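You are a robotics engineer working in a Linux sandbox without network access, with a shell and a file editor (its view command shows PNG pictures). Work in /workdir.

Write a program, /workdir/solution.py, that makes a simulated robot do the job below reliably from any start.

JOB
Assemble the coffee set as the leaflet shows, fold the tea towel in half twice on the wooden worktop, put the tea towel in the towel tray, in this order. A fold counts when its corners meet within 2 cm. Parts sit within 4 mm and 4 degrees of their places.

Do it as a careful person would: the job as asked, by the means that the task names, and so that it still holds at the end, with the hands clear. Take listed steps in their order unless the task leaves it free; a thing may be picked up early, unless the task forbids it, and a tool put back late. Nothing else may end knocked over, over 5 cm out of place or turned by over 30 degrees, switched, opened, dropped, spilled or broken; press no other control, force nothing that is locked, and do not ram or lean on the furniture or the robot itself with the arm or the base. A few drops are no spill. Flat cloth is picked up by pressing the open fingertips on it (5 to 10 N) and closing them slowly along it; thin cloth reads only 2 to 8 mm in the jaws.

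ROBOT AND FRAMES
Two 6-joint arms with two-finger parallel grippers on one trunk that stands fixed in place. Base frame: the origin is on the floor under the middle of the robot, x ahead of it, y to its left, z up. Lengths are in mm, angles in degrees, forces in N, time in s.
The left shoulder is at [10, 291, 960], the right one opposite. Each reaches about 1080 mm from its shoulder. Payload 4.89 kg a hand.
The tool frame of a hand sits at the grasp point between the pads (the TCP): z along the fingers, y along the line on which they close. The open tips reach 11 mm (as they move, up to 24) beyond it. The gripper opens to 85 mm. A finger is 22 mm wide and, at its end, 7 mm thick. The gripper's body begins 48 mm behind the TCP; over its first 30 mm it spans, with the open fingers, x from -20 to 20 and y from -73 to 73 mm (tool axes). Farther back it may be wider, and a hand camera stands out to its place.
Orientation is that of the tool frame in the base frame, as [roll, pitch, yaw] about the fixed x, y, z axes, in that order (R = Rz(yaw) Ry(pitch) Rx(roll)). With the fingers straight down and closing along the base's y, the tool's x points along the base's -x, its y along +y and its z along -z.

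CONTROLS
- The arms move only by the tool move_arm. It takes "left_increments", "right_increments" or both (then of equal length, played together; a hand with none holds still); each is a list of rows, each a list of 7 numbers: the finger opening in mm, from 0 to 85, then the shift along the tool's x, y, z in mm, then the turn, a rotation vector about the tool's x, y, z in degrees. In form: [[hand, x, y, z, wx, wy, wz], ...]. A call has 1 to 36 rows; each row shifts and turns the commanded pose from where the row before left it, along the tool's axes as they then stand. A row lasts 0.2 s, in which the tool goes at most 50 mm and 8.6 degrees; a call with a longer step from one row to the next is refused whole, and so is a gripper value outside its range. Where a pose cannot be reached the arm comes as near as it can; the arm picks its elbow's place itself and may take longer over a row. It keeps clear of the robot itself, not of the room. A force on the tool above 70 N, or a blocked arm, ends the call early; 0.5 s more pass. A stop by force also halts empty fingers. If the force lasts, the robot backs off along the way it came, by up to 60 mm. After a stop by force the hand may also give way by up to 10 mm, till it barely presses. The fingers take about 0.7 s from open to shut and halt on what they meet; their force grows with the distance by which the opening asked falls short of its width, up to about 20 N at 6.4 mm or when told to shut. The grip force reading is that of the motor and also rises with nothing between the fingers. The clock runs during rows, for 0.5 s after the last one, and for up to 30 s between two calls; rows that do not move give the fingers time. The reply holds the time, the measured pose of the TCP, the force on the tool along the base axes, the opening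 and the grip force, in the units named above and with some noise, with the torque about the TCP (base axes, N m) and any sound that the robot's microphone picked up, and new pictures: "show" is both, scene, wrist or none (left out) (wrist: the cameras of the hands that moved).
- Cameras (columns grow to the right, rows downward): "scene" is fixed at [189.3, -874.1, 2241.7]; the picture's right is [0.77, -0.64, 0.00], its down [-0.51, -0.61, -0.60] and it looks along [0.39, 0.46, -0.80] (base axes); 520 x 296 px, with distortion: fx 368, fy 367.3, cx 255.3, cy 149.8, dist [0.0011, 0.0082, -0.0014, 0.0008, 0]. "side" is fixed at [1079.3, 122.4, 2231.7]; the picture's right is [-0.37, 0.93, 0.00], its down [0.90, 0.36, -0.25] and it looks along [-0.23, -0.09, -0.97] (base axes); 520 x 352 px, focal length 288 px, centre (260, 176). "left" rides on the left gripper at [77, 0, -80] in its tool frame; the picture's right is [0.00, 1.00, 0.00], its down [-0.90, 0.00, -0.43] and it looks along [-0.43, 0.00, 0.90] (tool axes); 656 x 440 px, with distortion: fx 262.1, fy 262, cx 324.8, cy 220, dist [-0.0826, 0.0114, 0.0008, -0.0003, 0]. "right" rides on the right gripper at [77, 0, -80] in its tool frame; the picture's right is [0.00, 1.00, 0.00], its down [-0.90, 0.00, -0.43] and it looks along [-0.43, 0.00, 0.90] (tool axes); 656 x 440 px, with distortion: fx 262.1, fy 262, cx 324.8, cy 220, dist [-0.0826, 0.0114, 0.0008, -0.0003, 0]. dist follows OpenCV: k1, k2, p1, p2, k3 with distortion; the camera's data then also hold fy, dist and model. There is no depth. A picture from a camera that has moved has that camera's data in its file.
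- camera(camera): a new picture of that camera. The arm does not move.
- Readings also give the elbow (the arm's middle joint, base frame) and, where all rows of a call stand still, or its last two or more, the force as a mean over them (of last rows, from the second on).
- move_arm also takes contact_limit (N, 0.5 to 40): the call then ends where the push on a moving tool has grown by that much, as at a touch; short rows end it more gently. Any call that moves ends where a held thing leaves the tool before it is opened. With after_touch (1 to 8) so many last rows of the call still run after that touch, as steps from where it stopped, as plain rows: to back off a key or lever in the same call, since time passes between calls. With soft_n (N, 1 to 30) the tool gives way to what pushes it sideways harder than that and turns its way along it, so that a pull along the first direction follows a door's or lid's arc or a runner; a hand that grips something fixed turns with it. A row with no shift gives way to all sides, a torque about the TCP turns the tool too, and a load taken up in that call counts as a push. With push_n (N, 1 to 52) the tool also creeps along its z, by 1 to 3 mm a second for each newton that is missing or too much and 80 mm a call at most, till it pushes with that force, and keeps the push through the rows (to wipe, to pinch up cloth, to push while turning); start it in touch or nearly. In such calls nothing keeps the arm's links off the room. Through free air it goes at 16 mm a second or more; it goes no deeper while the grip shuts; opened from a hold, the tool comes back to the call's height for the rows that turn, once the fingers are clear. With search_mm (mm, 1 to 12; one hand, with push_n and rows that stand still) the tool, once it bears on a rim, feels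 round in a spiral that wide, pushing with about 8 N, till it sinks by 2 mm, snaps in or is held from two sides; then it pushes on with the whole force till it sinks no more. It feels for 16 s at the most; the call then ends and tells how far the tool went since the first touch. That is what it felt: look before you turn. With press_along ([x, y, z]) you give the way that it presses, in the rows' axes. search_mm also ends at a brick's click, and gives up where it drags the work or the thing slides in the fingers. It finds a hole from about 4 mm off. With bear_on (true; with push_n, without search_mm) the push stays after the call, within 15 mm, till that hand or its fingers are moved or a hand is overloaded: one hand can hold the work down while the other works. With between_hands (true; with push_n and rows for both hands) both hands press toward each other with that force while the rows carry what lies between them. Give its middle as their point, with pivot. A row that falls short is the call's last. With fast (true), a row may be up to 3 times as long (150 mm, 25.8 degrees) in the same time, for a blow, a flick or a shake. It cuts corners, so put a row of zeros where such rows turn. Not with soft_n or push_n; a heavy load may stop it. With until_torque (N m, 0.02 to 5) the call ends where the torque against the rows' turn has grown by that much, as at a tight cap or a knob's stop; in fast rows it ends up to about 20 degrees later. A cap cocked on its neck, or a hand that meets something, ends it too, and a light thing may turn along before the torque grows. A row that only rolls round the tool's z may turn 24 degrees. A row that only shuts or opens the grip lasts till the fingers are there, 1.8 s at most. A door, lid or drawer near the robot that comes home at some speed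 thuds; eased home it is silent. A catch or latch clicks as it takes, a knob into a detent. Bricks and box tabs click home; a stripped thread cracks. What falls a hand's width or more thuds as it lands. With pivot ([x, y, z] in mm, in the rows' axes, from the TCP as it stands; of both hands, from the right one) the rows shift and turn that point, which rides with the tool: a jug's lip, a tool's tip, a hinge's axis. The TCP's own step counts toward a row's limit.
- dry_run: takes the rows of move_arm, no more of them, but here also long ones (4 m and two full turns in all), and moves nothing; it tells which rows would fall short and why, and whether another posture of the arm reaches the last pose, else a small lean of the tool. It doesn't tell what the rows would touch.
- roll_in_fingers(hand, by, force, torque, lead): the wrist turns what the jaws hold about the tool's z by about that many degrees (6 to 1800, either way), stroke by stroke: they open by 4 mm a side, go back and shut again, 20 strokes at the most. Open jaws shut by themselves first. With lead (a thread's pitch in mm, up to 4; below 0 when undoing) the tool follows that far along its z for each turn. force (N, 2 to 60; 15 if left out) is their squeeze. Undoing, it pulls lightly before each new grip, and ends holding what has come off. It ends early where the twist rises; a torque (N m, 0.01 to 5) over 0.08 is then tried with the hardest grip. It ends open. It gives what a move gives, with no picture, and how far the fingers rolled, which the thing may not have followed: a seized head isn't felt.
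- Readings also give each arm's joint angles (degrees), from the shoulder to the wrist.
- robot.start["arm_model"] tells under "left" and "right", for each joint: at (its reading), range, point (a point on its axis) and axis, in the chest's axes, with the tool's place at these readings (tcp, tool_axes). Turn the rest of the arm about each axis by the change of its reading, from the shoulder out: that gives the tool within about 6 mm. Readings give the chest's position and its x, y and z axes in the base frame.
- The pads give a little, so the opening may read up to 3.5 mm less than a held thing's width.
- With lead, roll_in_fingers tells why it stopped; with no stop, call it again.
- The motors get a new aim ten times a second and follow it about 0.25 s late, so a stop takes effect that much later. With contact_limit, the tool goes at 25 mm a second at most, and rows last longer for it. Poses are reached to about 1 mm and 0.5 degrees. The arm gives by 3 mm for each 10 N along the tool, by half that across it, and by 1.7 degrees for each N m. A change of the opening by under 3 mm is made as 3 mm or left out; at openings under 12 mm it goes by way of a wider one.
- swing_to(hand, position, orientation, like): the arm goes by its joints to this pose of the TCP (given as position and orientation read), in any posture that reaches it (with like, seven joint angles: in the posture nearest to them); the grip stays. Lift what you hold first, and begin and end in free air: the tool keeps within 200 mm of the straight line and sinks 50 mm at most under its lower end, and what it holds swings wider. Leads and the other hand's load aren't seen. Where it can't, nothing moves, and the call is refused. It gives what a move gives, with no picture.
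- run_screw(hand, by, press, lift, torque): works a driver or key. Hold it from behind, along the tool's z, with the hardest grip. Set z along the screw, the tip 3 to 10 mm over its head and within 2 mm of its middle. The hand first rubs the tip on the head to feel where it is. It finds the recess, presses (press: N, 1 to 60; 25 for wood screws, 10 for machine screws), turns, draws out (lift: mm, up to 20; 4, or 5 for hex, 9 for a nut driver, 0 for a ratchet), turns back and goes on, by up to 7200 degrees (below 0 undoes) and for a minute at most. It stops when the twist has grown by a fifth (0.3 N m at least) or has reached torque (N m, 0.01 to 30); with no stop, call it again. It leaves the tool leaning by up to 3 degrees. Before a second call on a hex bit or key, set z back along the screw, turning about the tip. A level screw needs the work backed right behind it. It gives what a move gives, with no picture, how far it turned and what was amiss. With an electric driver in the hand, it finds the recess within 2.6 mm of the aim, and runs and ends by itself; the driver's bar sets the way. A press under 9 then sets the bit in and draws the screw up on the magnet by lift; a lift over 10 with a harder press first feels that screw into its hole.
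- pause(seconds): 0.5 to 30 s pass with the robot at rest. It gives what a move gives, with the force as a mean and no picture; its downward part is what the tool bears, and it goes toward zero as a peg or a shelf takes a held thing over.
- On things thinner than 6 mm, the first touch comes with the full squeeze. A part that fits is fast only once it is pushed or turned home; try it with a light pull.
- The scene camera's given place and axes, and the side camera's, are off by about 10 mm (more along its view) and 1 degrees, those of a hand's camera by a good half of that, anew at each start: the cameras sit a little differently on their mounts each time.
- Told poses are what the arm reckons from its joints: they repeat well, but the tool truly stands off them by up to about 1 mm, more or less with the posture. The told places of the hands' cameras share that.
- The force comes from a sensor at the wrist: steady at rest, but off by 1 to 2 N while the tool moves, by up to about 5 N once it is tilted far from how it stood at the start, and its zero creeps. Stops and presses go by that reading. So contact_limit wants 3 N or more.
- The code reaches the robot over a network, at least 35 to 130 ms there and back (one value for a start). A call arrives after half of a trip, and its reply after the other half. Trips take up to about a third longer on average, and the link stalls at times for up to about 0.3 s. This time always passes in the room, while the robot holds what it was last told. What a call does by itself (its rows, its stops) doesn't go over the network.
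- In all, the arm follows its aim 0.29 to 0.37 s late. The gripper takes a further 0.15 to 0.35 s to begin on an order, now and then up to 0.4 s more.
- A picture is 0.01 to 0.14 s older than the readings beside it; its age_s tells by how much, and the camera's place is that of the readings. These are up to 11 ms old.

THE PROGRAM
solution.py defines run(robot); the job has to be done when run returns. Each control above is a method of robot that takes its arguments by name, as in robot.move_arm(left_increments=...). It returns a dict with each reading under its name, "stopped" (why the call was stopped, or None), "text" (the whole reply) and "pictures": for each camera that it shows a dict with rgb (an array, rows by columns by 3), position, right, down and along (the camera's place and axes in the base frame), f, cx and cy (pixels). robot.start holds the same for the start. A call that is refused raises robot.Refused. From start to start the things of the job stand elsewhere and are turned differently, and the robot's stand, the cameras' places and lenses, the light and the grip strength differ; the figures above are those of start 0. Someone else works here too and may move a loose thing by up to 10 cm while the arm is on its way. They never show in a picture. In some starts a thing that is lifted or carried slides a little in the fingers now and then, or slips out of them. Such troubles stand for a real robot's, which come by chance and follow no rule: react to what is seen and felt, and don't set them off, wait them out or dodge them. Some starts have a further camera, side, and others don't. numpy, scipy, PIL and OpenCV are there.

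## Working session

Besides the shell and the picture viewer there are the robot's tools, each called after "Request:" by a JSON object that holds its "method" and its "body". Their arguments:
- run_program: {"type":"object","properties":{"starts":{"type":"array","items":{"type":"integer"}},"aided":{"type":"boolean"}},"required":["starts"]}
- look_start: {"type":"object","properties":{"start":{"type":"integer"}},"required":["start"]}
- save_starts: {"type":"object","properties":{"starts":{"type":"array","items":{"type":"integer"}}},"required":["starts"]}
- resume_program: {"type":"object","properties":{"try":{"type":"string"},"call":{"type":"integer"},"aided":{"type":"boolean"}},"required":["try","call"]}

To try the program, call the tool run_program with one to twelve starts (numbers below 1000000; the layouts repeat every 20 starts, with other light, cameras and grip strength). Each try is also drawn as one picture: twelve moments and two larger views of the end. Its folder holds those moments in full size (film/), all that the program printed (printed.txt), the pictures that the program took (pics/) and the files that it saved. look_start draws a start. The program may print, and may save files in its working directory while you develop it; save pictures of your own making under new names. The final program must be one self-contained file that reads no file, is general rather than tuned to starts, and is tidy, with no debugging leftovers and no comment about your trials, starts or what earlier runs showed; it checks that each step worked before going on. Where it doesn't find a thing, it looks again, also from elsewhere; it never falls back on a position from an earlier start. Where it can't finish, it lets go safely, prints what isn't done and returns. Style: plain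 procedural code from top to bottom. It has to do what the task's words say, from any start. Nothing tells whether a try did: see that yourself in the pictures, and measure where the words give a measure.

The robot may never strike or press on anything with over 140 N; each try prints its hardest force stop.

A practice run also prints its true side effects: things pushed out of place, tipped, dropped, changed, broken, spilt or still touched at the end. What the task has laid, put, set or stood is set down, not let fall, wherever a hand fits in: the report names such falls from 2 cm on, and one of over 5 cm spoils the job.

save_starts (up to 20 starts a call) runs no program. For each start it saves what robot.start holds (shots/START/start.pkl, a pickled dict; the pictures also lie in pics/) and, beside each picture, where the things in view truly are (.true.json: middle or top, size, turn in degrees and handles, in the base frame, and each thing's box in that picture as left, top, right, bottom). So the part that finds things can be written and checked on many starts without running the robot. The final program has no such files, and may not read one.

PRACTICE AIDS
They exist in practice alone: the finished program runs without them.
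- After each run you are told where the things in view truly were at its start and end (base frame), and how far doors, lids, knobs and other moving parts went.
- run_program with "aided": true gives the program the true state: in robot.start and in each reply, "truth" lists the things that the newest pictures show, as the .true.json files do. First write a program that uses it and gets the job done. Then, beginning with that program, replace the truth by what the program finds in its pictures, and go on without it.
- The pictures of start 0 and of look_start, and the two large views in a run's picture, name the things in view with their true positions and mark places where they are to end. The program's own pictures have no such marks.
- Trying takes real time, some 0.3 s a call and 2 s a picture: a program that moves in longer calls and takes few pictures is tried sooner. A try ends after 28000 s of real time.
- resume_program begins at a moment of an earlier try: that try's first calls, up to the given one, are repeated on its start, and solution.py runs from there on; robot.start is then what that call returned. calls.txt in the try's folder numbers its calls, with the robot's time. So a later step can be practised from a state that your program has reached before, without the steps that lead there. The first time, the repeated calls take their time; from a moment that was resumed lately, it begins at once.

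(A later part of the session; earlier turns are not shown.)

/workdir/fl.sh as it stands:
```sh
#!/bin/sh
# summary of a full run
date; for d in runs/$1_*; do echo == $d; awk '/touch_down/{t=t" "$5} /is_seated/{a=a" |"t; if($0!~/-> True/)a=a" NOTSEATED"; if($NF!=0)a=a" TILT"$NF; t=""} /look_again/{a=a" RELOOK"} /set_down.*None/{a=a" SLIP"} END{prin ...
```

Request:
{"method": "run_program", "body": {"starts": [400,402,406,420,422,426,440,442,446,460,462,466], "aided": true}}

```text
start 400: the program ran to its end; ended at 189 s after 74 calls; force stops 0; side effects: none; picture: runs/031_start400/film.png
truly, at the start (base frame, mm): serving board middle [790.0, -372.0, 916.0], turned -84.0 degrees; tasting glass middle [705.0, -215.0, 945.0], turned 51.0 degrees; filter saucer middle [912.0, -424.0, 919.0], turned -157.0 degrees; filter chamber middle [664.0, -522.0, 936.0], turned 176.0 degrees; filter press middle [765.0, -549.0, 930.0], turned -149.0 degrees; filter lid middle [666.0, -414.0, 923.0], turned 2.0 degrees; milk pot middle [814.0, -162.0, 932.0], turned -63.0 degrees; tea towel middle [883.0, 91.0, 911.0], its own corners [[720.0, -110.0, 911.0], [1021.0, -120.0, 911.0], [1039.0, 283.0, 911.0], [738.0, 292.0, 911.0]], 100% lying open; wooden worktop top [890.0, -9.0, 910.0], turned -90.0 degrees; towel tray top [823.0, 460.0, 914.0], turned -91.0 degrees
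truly, at the end (base frame, mm): serving board middle [790.0, -372.0, 916.0], turned -84.0 degrees; tasting glass middle [705.0, -215.0, 945.0], turned 51.0 degrees; filter saucer middle [912.0, -424.0, 919.0], turned -157.0 degrees; filter chamber middle [664.0, -522.0, 936.0], turned 176.0 degrees; filter press middle [765.0, -549.0, 930.0], turned -149.0 degrees; filter lid middle [666.0, -414.0, 923.0], turned 2.0 degrees; milk pot middle [814.0, -162.0, 932.0], turned -63.0 degrees; tea towel middle [801.0, 427.0, 929.0], its own corners [[687.0, 449.0, 915.0], [907.0, 293.0, 930.0], [751.0, 336.0, 911.0], [731.0, 379.0, 917.0]], 31% lying open; wooden worktop top [890.0, -9.0, 910.0], turned -90.0 degrees; towel tray top [823.0, 460.0, 914.0], turned -91.0 degrees
truly, parts that move: top sink unit drawer slides from 0 (shut) to 475 (open) mm: 0 at the start, 0 to 0 on the way, 0 at the end; second sink unit drawer slides from 0 (shut) to 475 (open) mm: 0 at the start, 0 to 0 on the way, 0 at the end; third sink unit drawer slides from 0 (shut) to 475 (open) mm: 0 at the start, 0 to 0 on the way, 0 at the end; tap lever turns from 0 (shut) to 40 (open) degrees: 0 at the start, 0 to 0 on the way, 0 at the end; tap spout turns from 0 (shut) to 60 (open) degrees: 0 at the start, 0 to 0 on the way, 0 at the end

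start 402: the program ran to its end; ended at 187 s after 71 calls; force stops 0; side effects: none; picture: runs/031_start402/film.png
truly, at the start (base frame, mm): serving board middle [737.0, -395.0, 916.0], turned -85.0 degrees; tasting glass middle [905.0, -456.0, 945.0], turned 89.0 degrees; filter saucer middle [837.0, -570.0, 919.0], turned -160.0 degrees; filter chamber middle [891.0, -311.0, 936.0], turned -90.0 degrees; filter press middle [638.0, -535.0, 930.0], turned -180.0 degrees; filter lid middle [624.0, -246.0, 923.0], turned 11.0 degrees; milk pot middle [862.0, -215.0, 932.0], turned -155.0 degrees; tea towel middle [817.0, 44.0, 911.0], its own corners [[659.0, -161.0, 911.0], [961.0, -163.0, 911.0], [968.0, 240.0, 911.0], [667.0, 241.0, 911.0]], 100% lying open; wooden worktop top [890.0, -59.0, 910.0], turned -90.0 degrees; towel tray top [803.0, 401.0, 914.0], turned -89.0 degrees
truly, at the end (base frame, mm): serving board middle [737.0, -395.0, 916.0], turned -85.0 degrees; tasting glass middle [905.0, -456.0, 945.0], turned 89.0 degrees; filter saucer middle [837.0, -570.0, 919.0], turned -160.0 degrees; filter chamber middle [891.0, -311.0, 936.0], turned -90.0 degrees; filter press middle [638.0, -535.0, 930.0], turned -180.0 degrees; filter lid middle [624.0, -246.0, 923.0], turned 11.0 degrees; milk pot middle [862.0, -215.0, 932.0], turned -155.0 degrees; tea towel middle [773.0, 412.0, 924.0], its own corners [[710.0, 374.0, 915.0], [708.0, 356.0, 927.0], [715.0, 311.0, 915.0], [716.0, 313.0, 923.0]], 25% lying open; wooden worktop top [890.0, -59.0, 910.0], turned -90.0 degrees; towel tray top [803.0, 401.0, 914.0], turned -89.0 degrees; towel tray middle [803.0, 401.0, 925.0], turned -89.0 degrees
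truly, parts that move: top sink unit drawer slides from 0 (shut) to 475 (open) mm: 0 at the start, 0 to 0 on the way, 0 at the end; second sink unit drawer slides from 0 (shut) to 475 (open) mm: 0 at the start, 0 to 0 on the way, 0 at the end; third sink unit drawer slides from 0 (shut) to 475 (open) mm: 0 at the start, 0 to 0 on the way, 0 at the end; tap lever turns from 0 (shut) to 40 (open) degrees: 0 at the start, 0 to 0 on the way, 0 at the end

start 406: the program ran to its end; ended at 184 s after 71 calls; force stops 0; side effects: none; picture: runs/031_start406/film.png
truly, at the start (base frame, mm): serving board middle [795.0, -364.0, 916.0], turned -99.0 degrees; tasting glass middle [906.0, -289.0, 945.0], turned -164.0 degrees; filter saucer middle [816.0, -512.0, 919.0], turned 9.0 degrees; filter chamber middle [808.0, -159.0, 936.0], turned 131.0 degrees; filter press middle [692.0, -501.0, 931.0], turned 27.0 degrees; filter lid middle [898.0, -374.0, 923.0], turned -174.0 degrees; milk pot middle [658.0, -427.0, 932.0], turned -5.0 degrees; tea towel middle [870.0, 101.0, 911.0], its own corners [[712.0, -104.0, 911.0], [1013.0, -107.0, 911.0], [1022.0, 296.0, 911.0], [721.0, 298.0, 911.0]], 100% lying open; wooden worktop top [890.0, -9.0, 910.0], turned -90.0 degrees; towel tray top [762.0, 459.0, 914.0], turned -91.0 degrees; towel tray middle [762.0, 459.0, 925.0], turned -91.0 degrees
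truly, at the end (base frame, mm): serving board middle [795.0, -364.0, 916.0], turned -99.0 degrees; tasting glass middle [906.0, -289.0, 945.0], turned -164.0 degrees; filter saucer middle [816.0, -512.0, 919.0], turned 9.0 degrees; filter chamber middle [808.0, -159.0, 936.0], turned 131.0 degrees; filter press middle [692.0, -501.0, 931.0], turned 27.0 degrees; filter lid middle [898.0, -374.0, 923.0], turned -174.0 degrees; milk pot middle [658.0, -427.0, 932.0], turned -5.0 degrees; tea towel middle [722.0, 480.0, 919.0], its own corners [[645.0, 395.0, 915.0], [650.0, 386.0, 926.0], [642.0, 385.0, 926.0], [644.0, 395.0, 934.0]], 27% lying open; wooden worktop top [890.0, -9.0, 910.0], turned -90.0 degrees; towel tray top [762.0, 459.0, 914.0], turned -91.0 degrees; towel tray middle [762.0, 459.0, 925.0], turned -91.0 degrees
truly, parts that move: top sink unit drawer slides from 0 (shut) to 475 (open) mm: 0 at the start, 0 to 0 on the way, 0 at the end; second sink unit drawer slides from 0 (shut) to 475 (open) mm: 0 at the start, 0 to 0 on the way, 0 at the end; third sink unit drawer slides from 0 (shut) to 475 (open) mm: 0 at the start, 0 to 0 on the way, 0 at the end

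start 420: the program ran to its end; ended at 174 s after 72 calls; force stops 0; side effects: none; picture: runs/031_start420/film.png
truly, at the start (base frame, mm): serving board middle [790.0, -372.0, 916.0], turned -84.0 degrees; tasting glass middle [705.0, -215.0, 945.0], turned 51.0 degrees; filter saucer middle [912.0, -424.0, 919.0], turned -157.0 degrees; filter chamber middle [664.0, -522.0, 936.0], turned 176.0 degrees; filter press middle [765.0, -549.0, 930.0], turned -149.0 degrees; filter lid middle [666.0, -414.0, 923.0], turned 2.0 degrees; milk pot middle [814.0, -162.0, 932.0], turned -63.0 degrees; tea towel middle [883.0, 91.0, 911.0], its own corners [[720.0, -110.0, 911.0], [1021.0, -120.0, 911.0], [1039.0, 283.0, 911.0], [738.0, 292.0, 911.0]], 100% lying open; wooden worktop top [890.0, -9.0, 910.0], turned -90.0 degrees; towel tray top [823.0, 460.0, 914.0], turned -91.0 degrees
truly, at the end (base frame, mm): serving board middle [790.0, -372.0, 916.0], turned -84.0 degrees; tasting glass middle [705.0, -215.0, 945.0], turned 51.0 degrees; filter saucer middle [912.0, -424.0, 919.0], turned -157.0 degrees; filter chamber middle [664.0, -522.0, 936.0], turned 176.0 degrees; filter press middle [765.0, -549.0, 930.0], turned -149.0 degrees; filter lid middle [666.0, -414.0, 923.0], turned 2.0 degrees; milk pot middle [814.0, -162.0, 932.0], turned -63.0 degrees; tea towel middle [781.0, 475.0, 923.0], its own corners [[692.0, 401.0, 915.0], [704.0, 392.0, 924.0], [712.0, 393.0, 917.0], [714.0, 381.0, 929.0]], 26% lying open; wooden worktop top [890.0, -9.0, 910.0], turned -90.0 degrees; towel tray top [823.0, 460.0, 914.0], turned -91.0 degrees
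truly, parts that move: top sink unit drawer slides from 0 (shut) to 475 (open) mm: 0 at the start, 0 to 0 on the way, 0 at the end; second sink unit drawer slides from 0 (shut) to 475 (open) mm: 0 at the start, 0 to 0 on the way, 0 at the end; third sink unit drawer slides from 0 (shut) to 475 (open) mm: 0 at the start, 0 to 0 on the way, 0 at the end; tap lever turns from 0 (shut) to 40 (open) degrees: 0 at the start, 0 to 0 on the way, 0 at the end; tap spout turns from 0 (shut) to 60 (open) degrees: 0 at the start, 0 to 0 on the way, 0 at the end

start 422: the program ran to its end; ended at 176 s after 71 calls; force stops 0; side effects: none; picture: runs/031_start422/film.png
truly, at the start (base frame, mm): serving board middle [737.0, -395.0, 916.0], turned -85.0 degrees; tasting glass middle [905.0, -456.0, 945.0], turned 89.0 degrees; filter saucer middle [837.0, -570.0, 919.0], turned -160.0 degrees; filter chamber middle [891.0, -311.0, 936.0], turned -90.0 degrees; filter press middle [638.0, -535.0, 930.0], turned -180.0 degrees; filter lid middle [624.0, -246.0, 923.0], turned 11.0 degrees; milk pot middle [862.0, -215.0, 932.0], turned -155.0 degrees; tea towel middle [817.0, 44.0, 911.0], its own corners [[659.0, -161.0, 911.0], [961.0, -163.0, 911.0], [968.0, 240.0, 911.0], [667.0, 241.0, 911.0]], 100% lying open; wooden worktop top [890.0, -59.0, 910.0], turned -90.0 degrees; towel tray top [803.0, 401.0, 914.0], turned -89.0 degrees
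truly, at the end (base frame, mm): serving board middle [737.0, -395.0, 916.0], turned -85.0 degrees; tasting glass middle [905.0, -456.0, 945.0], turned 89.0 degrees; filter saucer middle [837.0, -570.0, 919.0], turned -160.0 degrees; filter chamber middle [891.0, -311.0, 936.0], turned -90.0 degrees; filter press middle [638.0, -535.0, 930.0], turned -180.0 degrees; filter lid middle [624.0, -246.0, 923.0], turned 11.0 degrees; milk pot middle [862.0, -215.0, 932.0], turned -155.0 degrees; tea towel middle [781.0, 419.0, 922.0], its own corners [[705.0, 361.0, 915.0], [705.0, 366.0, 916.0], [704.0, 318.0, 915.0], [708.0, 321.0, 919.0]], 26% lying open; wooden worktop top [890.0, -59.0, 910.0], turned -90.0 degrees; towel tray top [803.0, 401.0, 914.0], turned -89.0 degrees; towel tray middle [803.0, 401.0, 925.0], turned -89.0 degrees
truly, parts that move: top sink unit drawer slides from 0 (shut) to 475 (open) mm: 0 at the start, 0 to 0 on the way, 0 at the end; tap spout turns from 0 (shut) to 60 (open) degrees: 0 at the start, 0 to 0 on the way, 0 at the end; second sink unit drawer slides from 0 (shut) to 475 (open) mm: 0 at the start, 0 to 0 on the way, 0 at the end; third sink unit drawer slides from 0 (shut) to 475 (open) mm: 0 at the start, 0 to 0 on the way, 0 at the end; tap lever turns from 0 (shut) to 40 (open) degrees: 0 at the start, 0 to 0 on the way, 0 at the end

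start 426: the program ran to its end; ended at 186 s after 74 calls; force stops 0; side effects: none; picture: runs/031_start426/film.png
truly, at the start (base frame, mm): serving board middle [795.0, -364.0, 916.0], turned -99.0 degrees; tasting glass middle [906.0, -289.0, 945.0], turned -164.0 degrees; filter saucer middle [816.0, -512.0, 919.0], turned 9.0 degrees; filter chamber middle [808.0, -159.0, 936.0], turned 131.0 degrees; filter press middle [692.0, -501.0, 931.0], turned 27.0 degrees; filter lid middle [898.0, -374.0, 923.0], turned -174.0 degrees; milk pot middle [658.0, -427.0, 932.0], turned -5.0 degrees; tea towel middle [870.0, 101.0, 911.0], its own corners [[712.0, -104.0, 911.0], [1013.0, -107.0, 911.0], [1022.0, 296.0, 911.0], [721.0, 298.0, 911.0]], 100% lying open; wooden worktop top [890.0, -9.0, 910.0], turned -90.0 degrees; towel tray top [762.0, 459.0, 914.0], turned -91.0 degrees; towel tray middle [762.0, 459.0, 925.0], turned -91.0 degrees
truly, at the end (base frame, mm): serving board middle [795.0, -364.0, 916.0], turned -99.0 degrees; tasting glass middle [906.0, -289.0, 945.0], turned -164.0 degrees; filter saucer middle [816.0, -512.0, 919.0], turned 9.0 degrees; filter chamber middle [808.0, -159.0, 936.0], turned 131.0 degrees; filter press middle [692.0, -501.0, 931.0], turned 27.0 degrees; filter lid middle [898.0, -374.0, 923.0], turned -174.0 degrees; milk pot middle [658.0, -427.0, 932.0], turned -5.0 degrees; tea towel middle [717.0, 209.0, 924.0], its own corners [[634.0, 163.0, 911.0], [655.0, 136.0, 920.0], [657.0, 126.0, 920.0], [648.0, 146.0, 930.0]], 20% lying open; wooden worktop top [890.0, -9.0, 910.0], turned -90.0 degrees; towel tray top [762.0, 459.0, 914.0], turned -91.0 degrees; towel tray middle [762.0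, 459.0, 925.0], turned -91.0 degrees
truly, parts that move: second sink unit drawer slides from 0 (shut) to 475 (open) mm: 0 at the start, 0 to 0 on the way, 0 at the end; top sink unit drawer slides from 0 (shut) to 475 (open) mm: 0 at the start, 0 to 0 on the way, 0 at the end; third sink unit drawer slides from 0 (shut) to 475 (open) mm: 0 at the start, 0 to 0 on the way, 0 at the end; tap spout turns from 0 (shut) to 60 (open) degrees: 0 at the start, 0 to 0 on the way, 0 at the end; tap lever turns from 0 (shut) to 40 (open) degrees: 0 at the start, 0 to 0 on the way, 0 at the end

start 440: the program ran to its end; ended at 184 s after 71 calls; force stops 0; side effects: none; picture: runs/031_start440/film.png
truly, at the start (base frame, mm): serving board middle [790.0, -372.0, 916.0], turned -84.0 degrees; tasting glass middle [705.0, -215.0, 945.0], turned 51.0 degrees; filter saucer middle [912.0, -424.0, 919.0], turned -157.0 degrees; filter chamber middle [664.0, -522.0, 936.0], turned 176.0 degrees; filter press middle [765.0, -549.0, 930.0], turned -149.0 degrees; filter lid middle [666.0, -414.0, 923.0], turned 2.0 degrees; milk pot middle [814.0, -162.0, 932.0], turned -63.0 degrees; tea towel middle [883.0, 91.0, 911.0], its own corners [[720.0, -110.0, 911.0], [1021.0, -120.0, 911.0], [1039.0, 283.0, 911.0], [738.0, 292.0, 911.0]], 100% lying open; wooden worktop top [890.0, -9.0, 910.0], turned -90.0 degrees; towel tray top [823.0, 460.0, 914.0], turned -91.0 degrees
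truly, at the end (base frame, mm): serving board middle [790.0, -372.0, 916.0], turned -84.0 degrees; tasting glass middle [705.0, -215.0, 945.0], turned 51.0 degrees; filter saucer middle [912.0, -424.0, 919.0], turned -157.0 degrees; filter chamber middle [664.0, -522.0, 936.0], turned 176.0 degrees; filter press middle [765.0, -549.0, 930.0], turned -149.0 degrees; filter lid middle [666.0, -414.0, 923.0], turned 2.0 degrees; milk pot middle [814.0, -162.0, 932.0], turned -63.0 degrees; tea towel middle [788.0, 491.0, 922.0], its own corners [[703.0, 408.0, 915.0], [713.0, 401.0, 927.0], [719.0, 397.0, 919.0], [723.0, 399.0, 925.0]], 26% lying open; wooden worktop top [890.0, -9.0, 910.0], turned -90.0 degrees; towel tray top [823.0, 460.0, 914.0], turned -91.0 degrees
truly, parts that move: top sink unit drawer slides from 0 (shut) to 475 (open) mm: 0 at the start, 0 to 0 on the way, 0 at the end; second sink unit drawer slides from 0 (shut) to 475 (open) mm: 0 at the start, 0 to 0 on the way, 0 at the end; third sink unit drawer slides from 0 (shut) to 475 (open) mm: 0 at the start, 0 to 0 on the way, 0 at the end; tap lever turns from 0 (shut) to 40 (open) degrees: 0 at the start, 0 to 0 on the way, 0 at the end; tap spout turns from 0 (shut) to 60 (open) degrees: 0 at the start, 0 to 0 on the way, 0 at the end

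start 442: the program ran to its end; ended at 178 s after 71 calls; force stops 0; side effects: none; picture: runs/031_start442/film.png
truly, at the start (base frame, mm): serving board middle [737.0, -395.0, 916.0], turned -85.0 degrees; tasting glass middle [905.0, -456.0, 945.0], turned 89.0 degrees; filter saucer middle [837.0, -570.0, 919.0], turned -160.0 degrees; filter chamber middle [891.0, -311.0, 936.0], turned -90.0 degrees; filter press middle [638.0, -535.0, 930.0], turned -180.0 degrees; filter lid middle [624.0, -246.0, 923.0], turned 11.0 degrees; milk pot middle [862.0, -215.0, 932.0], turned -155.0 degrees; tea towel middle [817.0, 44.0, 911.0], its own corners [[659.0, -161.0, 911.0], [961.0, -163.0, 911.0], [968.0, 240.0, 911.0], [667.0, 241.0, 911.0]], 100% lying open; wooden worktop top [890.0, -59.0, 910.0], turned -90.0 degrees; towel tray top [803.0, 401.0, 914.0], turned -89.0 degrees
truly, at the end (base frame, mm): serving board middle [737.0, -395.0, 916.0], turned -85.0 degrees; tasting glass middle [905.0, -456.0, 945.0], turned 89.0 degrees; filter saucer middle [837.0, -570.0, 919.0], turned -160.0 degrees; filter chamber middle [891.0, -311.0, 936.0], turned -90.0 degrees; filter press middle [638.0, -535.0, 930.0], turned -180.0 degrees; filter lid middle [624.0, -246.0, 923.0], turned 11.0 degrees; milk pot middle [862.0, -215.0, 932.0], turned -155.0 degrees; tea towel middle [776.0, 433.0, 921.0], its own corners [[692.0, 348.0, 915.0], [704.0, 342.0, 927.0], [711.0, 333.0, 921.0], [717.0, 336.0, 922.0]], 27% lying open; wooden worktop top [890.0, -59.0, 910.0], turned -90.0 degrees; towel tray top [803.0, 401.0, 914.0], turned -89.0 degrees; towel tray middle [803.0, 401.0, 925.0], turned -89.0 degrees
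truly, parts that move: top sink unit drawer slides from 0 (shut) to 475 (open) mm: 0 at the start, 0 to 0 on the way, 0 at the end; tap spout turns from 0 (shut) to 60 (open) degrees: 0 at the start, 0 to 0 on the way, 0 at the end; second sink unit drawer slides from 0 (shut) to 475 (open) mm: 0 at the start, 0 to 0 on the way, 0 at the end; third sink unit drawer slides from 0 (shut) to 475 (open) mm: 0 at the start, 0 to 0 on the way, 0 at the end; tap lever turns from 0 (shut) to 40 (open) degrees: 0 at the start, 0 to 0 on the way, 0 at the end

start 446: the program ran to its end; ended at 184 s after 71 calls; force stops 0; side effects: none; picture: runs/031_start446/film.png
truly, at the start (base frame, mm): serving board middle [795.0, -364.0, 916.0], turned -99.0 degrees; tasting glass middle [906.0, -289.0, 945.0], turned -164.0 degrees; filter saucer middle [816.0, -512.0, 919.0], turned 9.0 degrees; filter chamber middle [808.0, -159.0, 936.0], turned 131.0 degrees; filter press middle [692.0, -501.0, 931.0], turned 27.0 degrees; filter lid middle [898.0, -374.0, 923.0], turned -174.0 degrees; milk pot middle [658.0, -427.0, 932.0], turned -5.0 degrees; tea towel middle [870.0, 101.0, 911.0], its own corners [[712.0, -104.0, 911.0], [1013.0, -107.0, 911.0], [1022.0, 296.0, 911.0], [721.0, 298.0, 911.0]], 100% lying open; wooden worktop top [890.0, -9.0, 910.0], turned -90.0 degrees; towel tray top [762.0, 459.0, 914.0], turned -91.0 degrees
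truly, at the end (base frame, mm): serving board middle [795.0, -364.0, 916.0], turned -99.0 degrees; tasting glass middle [906.0, -289.0, 945.0], turned -164.0 degrees; filter saucer middle [816.0, -512.0, 919.0], turned 9.0 degrees; filter chamber middle [808.0, -159.0, 936.0], turned 131.0 degrees; filter press middle [692.0, -501.0, 931.0], turned 27.0 degrees; filter lid middle [898.0, -374.0, 923.0], turned -174.0 degrees; milk pot middle [658.0, -427.0, 932.0], turned -5.0 degrees; tea towel middle [749.0, 490.0, 921.0], its own corners [[677.0, 409.0, 915.0], [680.0, 403.0, 925.0], [678.0, 387.0, 919.0], [684.0, 381.0, 923.0]], 26% lying open; wooden worktop top [890.0, -9.0, 910.0], turned -90.0 degrees; towel tray top [762.0, 459.0, 914.0], turned -91.0 degrees; towel tray middle [762.0, 459.0, 925.0], turned -91.0 degrees
truly, parts that move: top sink unit drawer slides from 0 (shut) to 475 (open) mm: 0 at the start, 0 to 0 on the way, 0 at the end; second sink unit drawer slides from 0 (shut) to 475 (open) mm: 0 at the start, 0 to 0 on the way, 0 at the end; third sink unit drawer slides from 0 (shut) to 475 (open) mm: 0 at the start, 0 to 0 on the way, 0 at the end

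start 460: the program ran to its end; ended at 182 s after 71 calls; force stops 0; side effects: none; picture: runs/031_start460/film.png
truly, at the start (base frame, mm): serving board middle [790.0, -372.0, 916.0], turned -84.0 degrees; tasting glass middle [705.0, -215.0, 945.0], turned 51.0 degrees; filter saucer middle [912.0, -424.0, 919.0], turned -157.0 degrees; filter chamber middle [664.0, -522.0, 936.0], turned 176.0 degrees; filter press middle [765.0, -549.0, 930.0], turned -149.0 degrees; filter lid middle [666.0, -414.0, 923.0], turned 2.0 degrees; milk pot middle [814.0, -162.0, 932.0], turned -63.0 degrees; tea towel middle [883.0, 91.0, 911.0], its own corners [[720.0, -110.0, 911.0], [1021.0, -120.0, 911.0], [1039.0, 283.0, 911.0], [738.0, 292.0, 911.0]], 100% lying open; wooden worktop top [890.0, -9.0, 910.0], turned -90.0 degrees; towel tray top [823.0, 460.0, 914.0], turned -91.0 degrees
truly, at the end (base frame, mm): serving board middle [790.0, -372.0, 916.0], turned -84.0 degrees; tasting glass middle [705.0, -215.0, 945.0], turned 51.0 degrees; filter saucer middle [912.0, -424.0, 919.0], turned -157.0 degrees; filter chamber middle [664.0, -522.0, 936.0], turned 176.0 degrees; filter press middle [765.0, -549.0, 930.0], turned -149.0 degrees; filter lid middle [666.0, -414.0, 923.0], turned 2.0 degrees; milk pot middle [814.0, -162.0, 932.0], turned -63.0 degrees; tea towel middle [800.0, 474.0, 919.0], its own corners [[718.0, 394.0, 915.0], [724.0, 390.0, 927.0], [740.0, 366.0, 915.0], [738.0, 366.0, 921.0]], 29% lying open; wooden worktop top [890.0, -9.0, 910.0], turned -90.0 degrees; towel tray top [823.0, 460.0, 914.0], turned -91.0 degrees
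truly, parts that move: top sink unit drawer slides from 0 (shut) to 475 (open) mm: 0 at the start, 0 to 0 on the way, 0 at the end; second sink unit drawer slides from 0 (shut) to 475 (open) mm: 0 at the start, 0 to 0 on the way, 0 at the end; third sink unit drawer slides from 0 (shut) to 475 (open) mm: 0 at the start, 0 to 0 on the way, 0 at the end; tap lever turns from 0 (shut) to 40 (open) degrees: 0 at the start, 0 to 0 on the way, 0 at the end; tap spout turns from 0 (shut) to 60 (open) degrees: 0 at the start, 0 to 0 on the way, 0 at the end

start 462: the program ran to its end; ended at 189 s after 71 calls; force stops 0; side effects: none; picture: runs/031_start462/film.png
truly, at the start (base frame, mm): serving board middle [737.0, -395.0, 916.0], turned -85.0 degrees; tasting glass middle [905.0, -456.0, 945.0], turned 89.0 degrees; filter saucer middle [837.0, -570.0, 919.0], turned -160.0 degrees; filter chamber middle [891.0, -311.0, 936.0], turned -90.0 degrees; filter press middle [638.0, -535.0, 930.0], turned -180.0 degrees; filter lid middle [624.0, -246.0, 923.0], turned 11.0 degrees; milk pot middle [862.0, -215.0, 932.0], turned -155.0 degrees; tea towel middle [817.0, 44.0, 911.0], its own corners [[659.0, -161.0, 911.0], [961.0, -163.0, 911.0], [968.0, 240.0, 911.0], [667.0, 241.0, 911.0]], 100% lying open; wooden worktop top [890.0, -59.0, 910.0], turned -90.0 degrees; towel tray top [803.0, 401.0, 914.0], turned -89.0 degrees
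truly, at the end (base frame, mm): serving board middle [737.0, -395.0, 916.0], turned -85.0 degrees; tasting glass middle [905.0, -456.0, 945.0], turned 89.0 degrees; filter saucer middle [837.0, -570.0, 919.0], turned -160.0 degrees; filter chamber middle [891.0, -311.0, 936.0], turned -90.0 degrees; filter press middle [638.0, -535.0, 930.0], turned -180.0 degrees; filter lid middle [624.0, -246.0, 923.0], turned 11.0 degrees; milk pot middle [862.0, -215.0, 932.0], turned -155.0 degrees; tea towel middle [776.0, 410.0, 923.0], its own corners [[689.0, 337.0, 915.0], [704.0, 329.0, 926.0], [722.0, 327.0, 917.0], [724.0, 305.0, 923.0]], 27% lying open; wooden worktop top [890.0, -59.0, 910.0], turned -90.0 degrees; towel tray top [803.0, 401.0, 914.0], turned -89.0 degrees; towel tray middle [803.0, 401.0, 925.0], turned -89.0 degrees
truly, parts that move: top sink unit drawer slides from 0 (shut) to 475 (open) mm: 0 at the start, 0 to 0 on the way, 0 at the end; tap spout turns from 0 (shut) to 60 (open) degrees: 0 at the start, 0 to 0 on the way, 0 at the end; second sink unit drawer slides from 0 (shut) to 475 (open) mm: 0 at the start, 0 to 0 on the way, 0 at the end; third sink unit drawer slides from 0 (shut) to 475 (open) mm: 0 at the start, 0 to 0 on the way, 0 at the end; tap lever turns from 0 (shut) to 40 (open) degrees: 0 at the start, 0 to 0 on the way, 0 at the end

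start 466: the program ran to its end; ended at 177 s after 72 calls; force stops 0; side effects: none; picture: runs/031_start466/film.png
truly, at the start (base frame, mm): serving board middle [795.0, -364.0, 916.0], turned -99.0 degrees; tasting glass middle [906.0, -289.0, 945.0], turned -164.0 degrees; filter saucer middle [816.0, -512.0, 919.0], turned 9.0 degrees; filter chamber middle [808.0, -159.0, 936.0], turned 131.0 degrees; filter press middle [692.0, -501.0, 931.0], turned 27.0 degrees; filter lid middle [898.0, -374.0, 923.0], turned -174.0 degrees; milk pot middle [658.0, -427.0, 932.0], turned -5.0 degrees; tea towel middle [870.0, 101.0, 911.0], its own corners [[712.0, -104.0, 911.0], [1013.0, -107.0, 911.0], [1022.0, 296.0, 911.0], [721.0, 298.0, 911.0]], 100% lying open; wooden worktop top [890.0, -9.0, 910.0], turned -90.0 degrees; towel tray top [762.0, 459.0, 914.0], turned -91.0 degrees
truly, at the end (base frame, mm): serving board middle [795.0, -364.0, 916.0], turned -99.0 degrees; tasting glass middle [906.0, -289.0, 945.0], turned -164.0 degrees; filter saucer middle [816.0, -512.0, 919.0], turned 9.0 degrees; filter chamber middle [808.0, -159.0, 936.0], turned 131.0 degrees; filter press middle [692.0, -501.0, 931.0], turned 27.0 degrees; filter lid middle [898.0, -374.0, 923.0], turned -174.0 degrees; milk pot middle [658.0, -427.0, 932.0], turned -5.0 degrees; tea towel middle [727.0, 471.0, 919.0], its own corners [[642.0, 390.0, 915.0], [654.0, 386.0, 925.0], [649.0, 376.0, 925.0], [655.0, 373.0, 930.0]], 27% lying open; wooden worktop top [890.0, -9.0, 910.0], turned -90.0 degrees; towel tray top [762.0, 459.0, 914.0], turned -91.0 degrees; towel tray middle [762.0, 459.0, 925.0], turned -91.0 degrees
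truly, parts that move: top sink unit drawer slides from 0 (shut) to 475 (open) mm: 0 at the start, 0 to 0 on the way, 0 at the end; second sink unit drawer slides from 0 (shut) to 475 (open) mm: 0 at the start, 0 to 0 on the way, 0 at the end; third sink unit drawer slides from 0 (shut) to 475 (open) mm: 0 at the start, 0 to 0 on the way, 0 at the end
```

```bash
cd /workdir; ./fl.sh 031 140 | grep -v -E "seat|pinch .left,right|see_towel  \(" | sed 's/^ *[0-9.]* # //'
```

```text
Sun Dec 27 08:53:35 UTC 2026
== runs/031_start400
see_towel  c0(-12,-111,-10) c1(+0,+3,5) c3(-13,289,-5) c2-c3(-4,+1,6) top 16 MAX 4
take_hems right -> True 7.2
pinch [left] 30 -> True [8.0]
drag [-111, -111, -111, -111, -111, -111, -129] TRUE c0(-12,-129,-8) c1(+2,+3,6) c2(-2,+11,26) c3(+8,+10,24) top 27 MAX 13
see_stack  c0(-9,-129,-12) c1(-3,+3,2) c2(-7,+1,2) c3(-2,+9,9) top 23 MAX 9
see_stack  c0(57,-129,1) c1(+5,+3,12) c2(+1,+1,14) c3(+6,+9,17) top 23 MAX 11
pinch [left] 38 -> True [8.4]
peek at [ 702.7 -414.8  125.7] w 8.0 TRUE c0(62,-67,1) c1(+5,+3,12) c2(+1,+1,14) c3(+5,+15,17) top 134 MAX 16
peek at [785.8 -84.5 238.5] w 8.0 TRUE c0(134,361,42) c1(+180,-88,8) c2(+44,-26,1) c3(+24,+8,58) top 246 MAX 200
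peek at [787.   -9.3 129.3] w 8.0 TRUE c0(124,438,5) c1(+189,-170,8) c2(+54,-102,1) c3(+36,-64,6) top 137 MAX 254
peek at [788.1  87.8  21.9] w 4.8 TRUE c0(114,449,5) c1(+219,-156,20) c2(+64,-113,1) c3(+44,-70,7) top 52 MAX 269
PRINT Not done: put the tea towel in the tray (the tea towel was not found folded twice).
PRINT Not done: put the tea towel in the tray (the tea towel was not found folded twice).
== runs/031_start402
see_towel  c0(-14,-162,-6) c1(+3,+4,8) c3(-14,241,-3) c2-c3(-3,-1,9) top 16 MAX 5
take_hems right -> True 2.3
pinch [left] 30 -> True [2.1]
drag [-159, -159, -159, -159, -159, -159, -164] TRUE c0(-13,-164,-6) c1(+3,+4,8) c2(-3,+2,26) c3(+4,-3,26) top 27 MAX 9
see_stack  c0(-11,-164,-9) c1(-3,+4,4) c2(-8,-5,0) c3(-4,-5,8) top 18 MAX 10
see_stack  c0(61,-163,1) c1(+2,+4,12) c2(-4,-6,9) c3(+2,-5,16) top 18 MAX 12
pinch [left] 38 -> True [2.9]
peek at [ 704.8 -396.1  126.2] w 2.9 TRUE c0(63,-97,1) c1(+4,+5,12) c2(-3,-1,12) c3(+1,+4,17) top 141 MAX 9
peek at [781.  -86.5 238.1] w 2.9 TRUE c0(149,353,49) c1(-12,-19,56) c2(+0,-40,52) c3(-3,-65,65) top 253 MAX 65
peek at [779.3 -11.  130.8] w 2.9 TRUE c0(136,370,5) c1(+0,-20,17) c2(+6,-45,7) c3(+11,-75,10) top 145 MAX 76
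peek at [777.3  86.8  21.4] w 2.9 TRUE c0(135,374,5) c1(-2,-17,17) c2(+5,-62,5) c3(+6,-60,14) top 36 MAX 62
see_stack  c0(135,374,5) c1(-2,-18,17) c2(+5,-63,5) c3(+6,-61,13) top 31 MAX 63
== runs/031_start406
see_towel  c0(-13,-112,-8) c1(-1,+5,5) c3(-14,289,-6) c2-c3(-5,+2,5) top 16 MAX 5
take_hems right -> True 2.4
pinch [left] 30 -> True [7.6]
drag [-111, -111, -111, -111, -111, -111, -126] TRUE c0(-16,-126,-10) c1(-1,+4,4) c2(+1,+13,27) c3(+9,+9,25) top 27 MAX 13
see_stack  c0(-13,-126,-15) c1(-5,+4,-3) c2(-9,+3,-5) c3(-8,+11,5) top 22 MAX 14
see_stack  c0(48,-127,1) c1(+3,+5,12) c2(-3,+3,12) c3(+1,+12,18) top 22 MAX 12
pinch [left] 38 -> True [7.6]
peek at [ 709.9 -419.2  125.2] w 2.8 TRUE c0(54,-60,1) c1(+5,+5,12) c2(-2,+9,12) c3(+2,+21,20) top 141 MAX 21
peek at [726.6 -84.7 237.9] w 2.8 TRUE c0(75,384,41) c1(+3,-19,48) c2(-2,-12,62) c3(-9,-30,80) top 252 MAX 31
peek at [725.8  -9.6 130. ] w 2.8 TRUE c0(72,394,5) c1(+8,-10,15) c2(+0,-15,14) c3(-1,-8,23) top 145 MAX 15
peek at [728.6  88.8  22.2] w 2.8 TRUE c0(71,396,5) c1(+5,-10,16) c2(-3,-10,16) c3(-1,+0,24) top 37 MAX 12
see_stack  c0(71,395,5) c1(+5,-9,16) c2(-3,-10,16) c3(-1,+0,24) top 31 MAX 11
== runs/031_start420
see_towel  c0(-15,-111,-12) c1(-1,+4,3) c3(-13,290,-4) c2-c3(-6,+0,5) top 16 MAX 6
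take_hems right -> True 2.3
pinch [left] 30 -> True [4.3]
drag [-109, -109, -109, -108, -108, -108, -114] TRUE c0(-17,-114,-13) c1(-1,+4,4) c2(+2,+0,27) c3(+14,-5,25) top 29 MAX 17
see_stack  c0(-14,-114,-16) c1(-4,+4,-2) c2(-4,-6,-3) c3(+3,-5,6) top 26 MAX 11
see_stack  c0(51,-114,1) c1(+5,+3,11) c2(+3,-6,10) c3(+13,-4,15) top 26 MAX 14
pinch [left] 38 -> True [6.8]
peek at [ 703.5 -404.7  125.8] w 2.9 TRUE c0(52,-40,1) c1(+6,+3,11) c2(+5,-6,10) c3(+11,+2,15) top 141 MAX 11
peek at [784.2 -84.8 238.5] w 2.9 TRUE c0(139,419,53) c1(-1,-28,55) c2(+11,-25,48) c3(+6,-52,63) top 253 MAX 52
peek at [786.6  -9.  129.3] w 2.9 TRUE c0(131,419,5) c1(+6,-27,5) c2(+15,-32,8) c3(+16,-69,8) top 143 MAX 71
peek at [788.2  88.7  21.6] w 2.9 TRUE c0(118,402,5) c1(+12,-9,14) c2(+20,-8,7) c3(+21,-20,20) top 39 MAX 29
see_stack  c0(118,401,5) c1(+12,-9,14) c2(+20,-8,7) c3(+22,-20,19) top 35 MAX 30
== runs/031_start422
see_towel  c0(-13,-162,-4) c1(+4,+4,9) c3(-14,241,-3) c2-c3(-5,-1,8) top 16 MAX 6
take_hems right -> True 2.3
pinch [left] 30 -> True [3.1]
drag [-155, -155, -155, -156, -156, -156, -163] TRUE c0(-6,-163,0) c1(+5,+5,11) c2(-11,-1,25) c3(-2,-6,24) top 26 MAX 17
see_stack  c0(-8,-162,-5) c1(-5,+4,5) c2(-16,-7,1) c3(-11,-5,10) top 21 MAX 17
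see_stack  c0(67,-162,1) c1(-2,+4,10) c2(-14,-8,8) c3(-8,-5,16) top 21 MAX 17
pinch [left] 38 -> True [3.1]
peek at [ 705.6 -395.5  125.9] w 3.1 TRUE c0(59,-85,1) c1(-3,+5,7) c2(-13,-6,1) c3(-8,-6,11) top 143 MAX 15
peek at [782.6 -85.3 237.7] w 3.1 TRUE c0(135,354,54) c1(-2,-23,73) c2(-7,-45,60) c3(-7,-64,70) top 254 MAX 64
peek at [780.7 -11.2 130.3] w 3.1 TRUE c0(130,360,5) c1(+1,+4,7) c2(-3,-46,5) c3(+1,-44,9) top 147 MAX 50
peek at [778.2  87.2  22.3] w 3.1 TRUE c0(129,361,5) c1(+0,+5,7) c2(-1,-43,5) c3(+3,-40,10) top 40 MAX 48
see_stack  c0(129,361,5) c1(+0,+5,6) c2(-1,-43,5) c3(+3,-40,9) top 35 MAX 48
== runs/031_start426
see_towel  c0(-11,-113,-4) c1(+2,+5,8) c3(-13,289,-3) c2-c3(-4,+1,8) top 16 MAX 5
take_hems right -> True 6.8
pinch [left] 30 -> True [8.1]
drag [-111, -111, -111, -110, -110, -110, -116] TRUE c0(-11,-116,-5) c1(+1,+5,7) c2(-4,+1,26) c3(+6,-3,24) top 26 MAX 11
see_stack  c0(-10,-116,-8) c1(-3,+5,4) c2(-5,-9,2) c3(+0,-5,9) top 23 MAX 14
see_stack  c0(60,-116,1) c1(+2,+5,12) c2(-1,-9,11) c3(+6,-4,17) top 23 MAX 14
pinch [left] 38 -> True [7.3]
peek at [ 701.1 -405.4  126. ] w 6.5 TRUE c0(60,-48,1) c1(+2,+5,12) c2(-1,-6,12) c3(+4,+2,16) top 138 MAX 11
 164.1   play  False stopped in row 13 (left hand): the held thing left the tool; the commanded pose is now the measured one ('left', '[ 715
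peek at [ 715.  -262.   209.9] w 0.0 TRUE c0(60,163,1) c1(+21,-27,10) c2(+23,-37,10) c3(+14,-17,20) top 48 MAX 44
peek at [726.3  -9.7 130.2] w 0.0 TRUE c0(60,163,1) c1(+21,-27,10) c2(+23,-37,10) c3(+14,-17,20) top 48 MAX 44
peek at [728.5  89.9  21.5] w 0.0 TRUE c0(60,163,1) c1(+21,-27,10) c2(+23,-37,10) c3(+14,-17,20) top 48 MAX 44
PRINT Not done: put the tea towel in the tray (the tea towel was not found folded twice).
PRINT Not done: put the tea towel in the tray (the tea towel was not found folded twice).
== runs/031_start440
see_towel  c0(-13,-115,-3) c1(+5,+3,10) c3(-15,288,-3) c2-c3(-6,-2,7) top 16 MAX 6
take_hems right -> True 2.8
pinch [left] 30 -> True [3.6]
drag [-112, -112, -112, -112, -112, -112, -121] TRUE c0(-14,-121,-5) c1(+4,+2,9) c2(-4,+9,27) c3(+8,+1,25) top 27 MAX 14
see_stack  c0(-13,-121,-8) c1(-2,+2,6) c2(-9,+3,4) c3(+1,+1,11) top 20 MAX 10
see_stack  c0(53,-121,1) c1(+3,+2,12) c2(-5,+4,11) c3(+6,+2,16) top 20 MAX 11
pinch [left] 38 -> True [8.0]
peek at [ 708.8 -413.1  125.7] w 3.6 TRUE c0(61,-49,1) c1(+4,+2,12) c2(-4,+3,12) c3(+6,+5,16) top 141 MAX 10
peek at [785.  -93.2 239.1] w 3.6 TRUE c0(125,377,54) c1(+9,-23,56) c2(+19,-16,53) c3(+24,-32,64) top 254 MAX 40
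peek at [787.6   6.6 134.7] w 3.6 TRUE c0(127,407,5) c1(+10,-7,17) c2(+17,-10,9) c3(+20,-7,15) top 150 MAX 21
peek at [790.1  92.3  22.8] w 3.6 TRUE c0(127,408,5) c1(+10,-7,18) c2(+16,-11,9) c3(+20,-9,15) top 54 MAX 22
see_stack  c0(127,408,5) c1(+10,-7,17) c2(+16,-11,9) c3(+20,-9,15) top 50 MAX 22
== runs/031_start442
see_towel  c0(-13,-161,-5) c1(+4,+3,8) c3(-11,241,-1) c2-c3(-4,-1,10) top 16 MAX 5
take_hems right -> True 2.2
pinch [left] 30 -> True [4.8]
drag [-158, -158, -158, -158, -158, -158, -169] TRUE c0(-15,-169,-9) c1(+2,+3,7) c2(+7,+10,24) c3(+9,+2,24) top 26 MAX 12
see_stack  c0(-12,-169,-13) c1(-3,+3,1) c2(-9,-2,0) c3(-2,+0,6) top 22 MAX 9
see_stack  c0(48,-168,1) c1(+5,+3,12) c2(-1,-2,14) c3(+6,+0,16) top 22 MAX 8
pinch [left] 38 -> True [6.7]
peek at [ 710.8 -406.2  125.5] w 3.0 TRUE c0(59,-100,1) c1(+6,+4,12) c2(+1,+0,15) c3(+7,+5,16) top 142 MAX 9
peek at [780.9 -96.1 238. ] w 3.0 TRUE c0(118,317,55) c1(+15,-23,55) c2(+22,-22,53) c3(+27,-27,63) top 253 MAX 38
peek at [777.8   4.4 135.8] w 3.0 TRUE c0(118,347,5) c1(+13,-7,16) c2(+20,-14,11) c3(+25,-10,13) top 150 MAX 27
peek at [777.2  91.3  21.3] w 3.0 TRUE c0(117,348,5) c1(+13,-6,17) c2(+19,-15,10) c3(+26,-12,12) top 45 MAX 29
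see_stack  c0(118,348,5) c1(+12,-6,17) c2(+19,-15,11) c3(+25,-12,12) top 41 MAX 28
== runs/031_start446
see_towel  c0(-12,-114,-5) c1(+2,+4,8) c3(-13,288,-5) c2-c3(-6,-1,6) top 16 MAX 6
take_hems right -> True 2.9
pinch [left] 30 -> True [4.8]
drag [-112, -112, -110, -110, -110, -111, -116] TRUE c0(-15,-116,-11) c1(-1,+3,3) c2(-1,+4,25) c3(+8,-2,24) top 25 MAX 11
see_stack  c0(-16,-115,-12) c1(-1,+3,2) c2(+1,+5,4) c3(+6,-3,6) top 24 MAX 9
see_stack  c0(46,-115,1) c1(+3,+4,12) c2(+5,+5,8) c3(+10,-2,9) top 24 MAX 10
pinch [left] 38 -> True [3.2]
peek at [ 705.3 -412.8  125.3] w 3.2 TRUE c0(60,-38,1) c1(+3,+4,12) c2(+7,-16,1) c3(+13,-21,4) top 142 MAX 27
peek at [735.8 -94.  238.9] w 3.2 TRUE c0(104,376,51) c1(-3,-12,64) c2(+7,-9,47) c3(-2,-30,64) top 255 MAX 30
peek at [738.9   6.9 133.6] w 3.2 TRUE c0(103,409,5) c1(+4,-5,16) c2(+1,-21,7) c3(+4,-33,7) top 150 MAX 33
peek at [739.8  92.1  22.2] w 3.2 TRUE c0(103,409,5) c1(+3,-6,15) c2(+1,-22,9) c3(+7,-29,12) top 41 MAX 30
see_stack  c0(103,409,5) c1(+3,-6,15) c2(+1,-22,9) c3(+7,-28,13) top 43 MAX 29
== runs/031_start460
see_towel  c0(-11,-112,-5) c1(-3,+5,6) c3(-14,290,-5) c2-c3(-6,+0,3) top 15 MAX 6
take_hems right -> True 2.4
pinch [left] 30 -> True [2.7]
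drag [-110, -110, -110, -110, -110, -110, -116] TRUE c0(-10,-116,-3) c1(-1,+6,7) c2(-8,+2,27) c3(+2,-2,25) top 27 MAX 11
see_stack  c0(-7,-116,-7) c1(-8,+5,1) c2(-12,-7,-5) c3(-8,-6,5) top 19 MAX 14
see_stack  c0(64,-116,1) c1(-4,+6,11) c2(-10,-7,7) c3(-3,-5,14) top 19 MAX 14
pinch [left] 34 -> True [5.9]
peek at [ 703.5 -403.2  127.2] w 2.7 TRUE c0(68,-46,1) c1(-3,+6,11) c2(-9,-8,8) c3(-4,-1,16) top 138 MAX 15
peek at [797.2 -84.2 237. ] w 2.7 TRUE c0(155,394,47) c1(-7,-18,55) c2(+14,-28,35) c3(+6,-44,55) top 248 MAX 44
peek at [798.7  -8.8 129.8] w 2.7 TRUE c0(144,394,5) c1(+6,-5,16) c2(+22,-28,5) c3(+21,-30,11) top 141 MAX 37
peek at [799.5  88.6  22.4] w 2.7 TRUE c0(144,394,5) c1(+6,-4,17) c2(+22,-28,5) c3(+20,-27,11) top 34 MAX 36
see_stack  c0(144,394,5) c1(+6,-4,17) c2(+22,-28,5) c3(+20,-28,11) top 35 MAX 36
== runs/031_start462
see_towel  c0(-13,-162,-4) c1(+3,+4,9) c3(-15,240,-3) c2-c3(-3,-1,9) top 16 MAX 5
take_hems right -> True 2.9
pinch [left] 30 -> True [2.9]
drag [-159, -159, -159, -159, -159, -159, -162] TRUE c0(-12,-162,-5) c1(+2,+4,9) c2(-5,-1,26) c3(+2,-4,25) top 27 MAX 9
see_stack  c0(-10,-162,-8) c1(-4,+4,4) c2(-9,-8,1) c3(-6,-6,8) top 19 MAX 13
see_stack  c0(58,-162,1) c1(+1,+5,12) c2(-5,-8,10) c3(+0,-6,16) top 19 MAX 14
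pinch [left] 34 -> True [6.7]
peek at [ 704.8 -393.   126.4] w 2.9 TRUE c0(62,-90,1) c1(+2,+4,11) c2(-4,-11,10) c3(+0,-4,16) top 137 MAX 16
peek at [781.3 -85.2 238.7] w 2.9 TRUE c0(145,351,51) c1(-10,-21,58) c2(+7,-45,35) c3(+1,-62,56) top 249 MAX 62
peek at [779.2 -10.4 130.2] w 2.9 TRUE c0(116,338,5) c1(+14,-14,17) c2(+35,-23,8) c3(+35,-58,13) top 141 MAX 68
peek at [777.9  87.   21.9] w 2.9 TRUE c0(114,337,5) c1(+16,-8,16) c2(+33,-10,7) c3(+35,-30,12) top 32 MAX 46
see_stack  c0(114,337,5) c1(+15,-8,16) c2(+33,-10,7) c3(+35,-32,13) top 34 MAX 47
== runs/031_start466
see_towel  c0(-13,-112,-7) c1(+2,+4,7) c3(-13,290,-3) c2-c3(-4,+0,8) top 16 MAX 4
take_hems right -> True 2.3
pinch [left] 30 -> True [7.1]
drag [-110, -110, -109, -109, -109, -109, -116] TRUE c0(-13,-116,-11) c1(+0,+3,4) c2(-2,+3,26) c3(+8,-2,24) top 27 MAX 11
see_stack  c0(-11,-114,-15) c1(-5,+2,-1) c2(-8,-9,-8) c3(-4,-8,5) top 20 MAX 12
see_stack  c0(51,-114,1) c1(+5,+3,12) c2(-1,-11,8) c3(+6,-7,15) top 20 MAX 15
pinch [left] 34 -> True [6.0]
peek at [ 707.3 -406.8  125.2] w 2.8 TRUE c0(55,-43,1) c1(+6,+3,11) c2(+0,-11,9) c3(+6,-6,15) top 140 MAX 15
peek at [725.4 -83.8 238.9] w 2.8 TRUE c0(95,415,50) c1(-8,-23,54) c2(-10,-23,50) c3(-7,-36,60) top 250 MAX 37
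peek at [725.7  -8.5 129.1] w 2.8 TRUE c0(68,390,5) c1(+13,-4,15) c2(+8,-15,14) c3(+13,-22,18) top 143 MAX 26
peek at [728.2  88.1  22.6] w 2.8 TRUE c0(68,390,5) c1(+12,-4,15) c2(+7,-14,15) c3(+13,-17,20) top 37 MAX 21
see_stack  c0(68,390,5) c1(+12,-4,15) c2(+7,-14,15) c3(+13,-17,20) top 28 MAX 21
```

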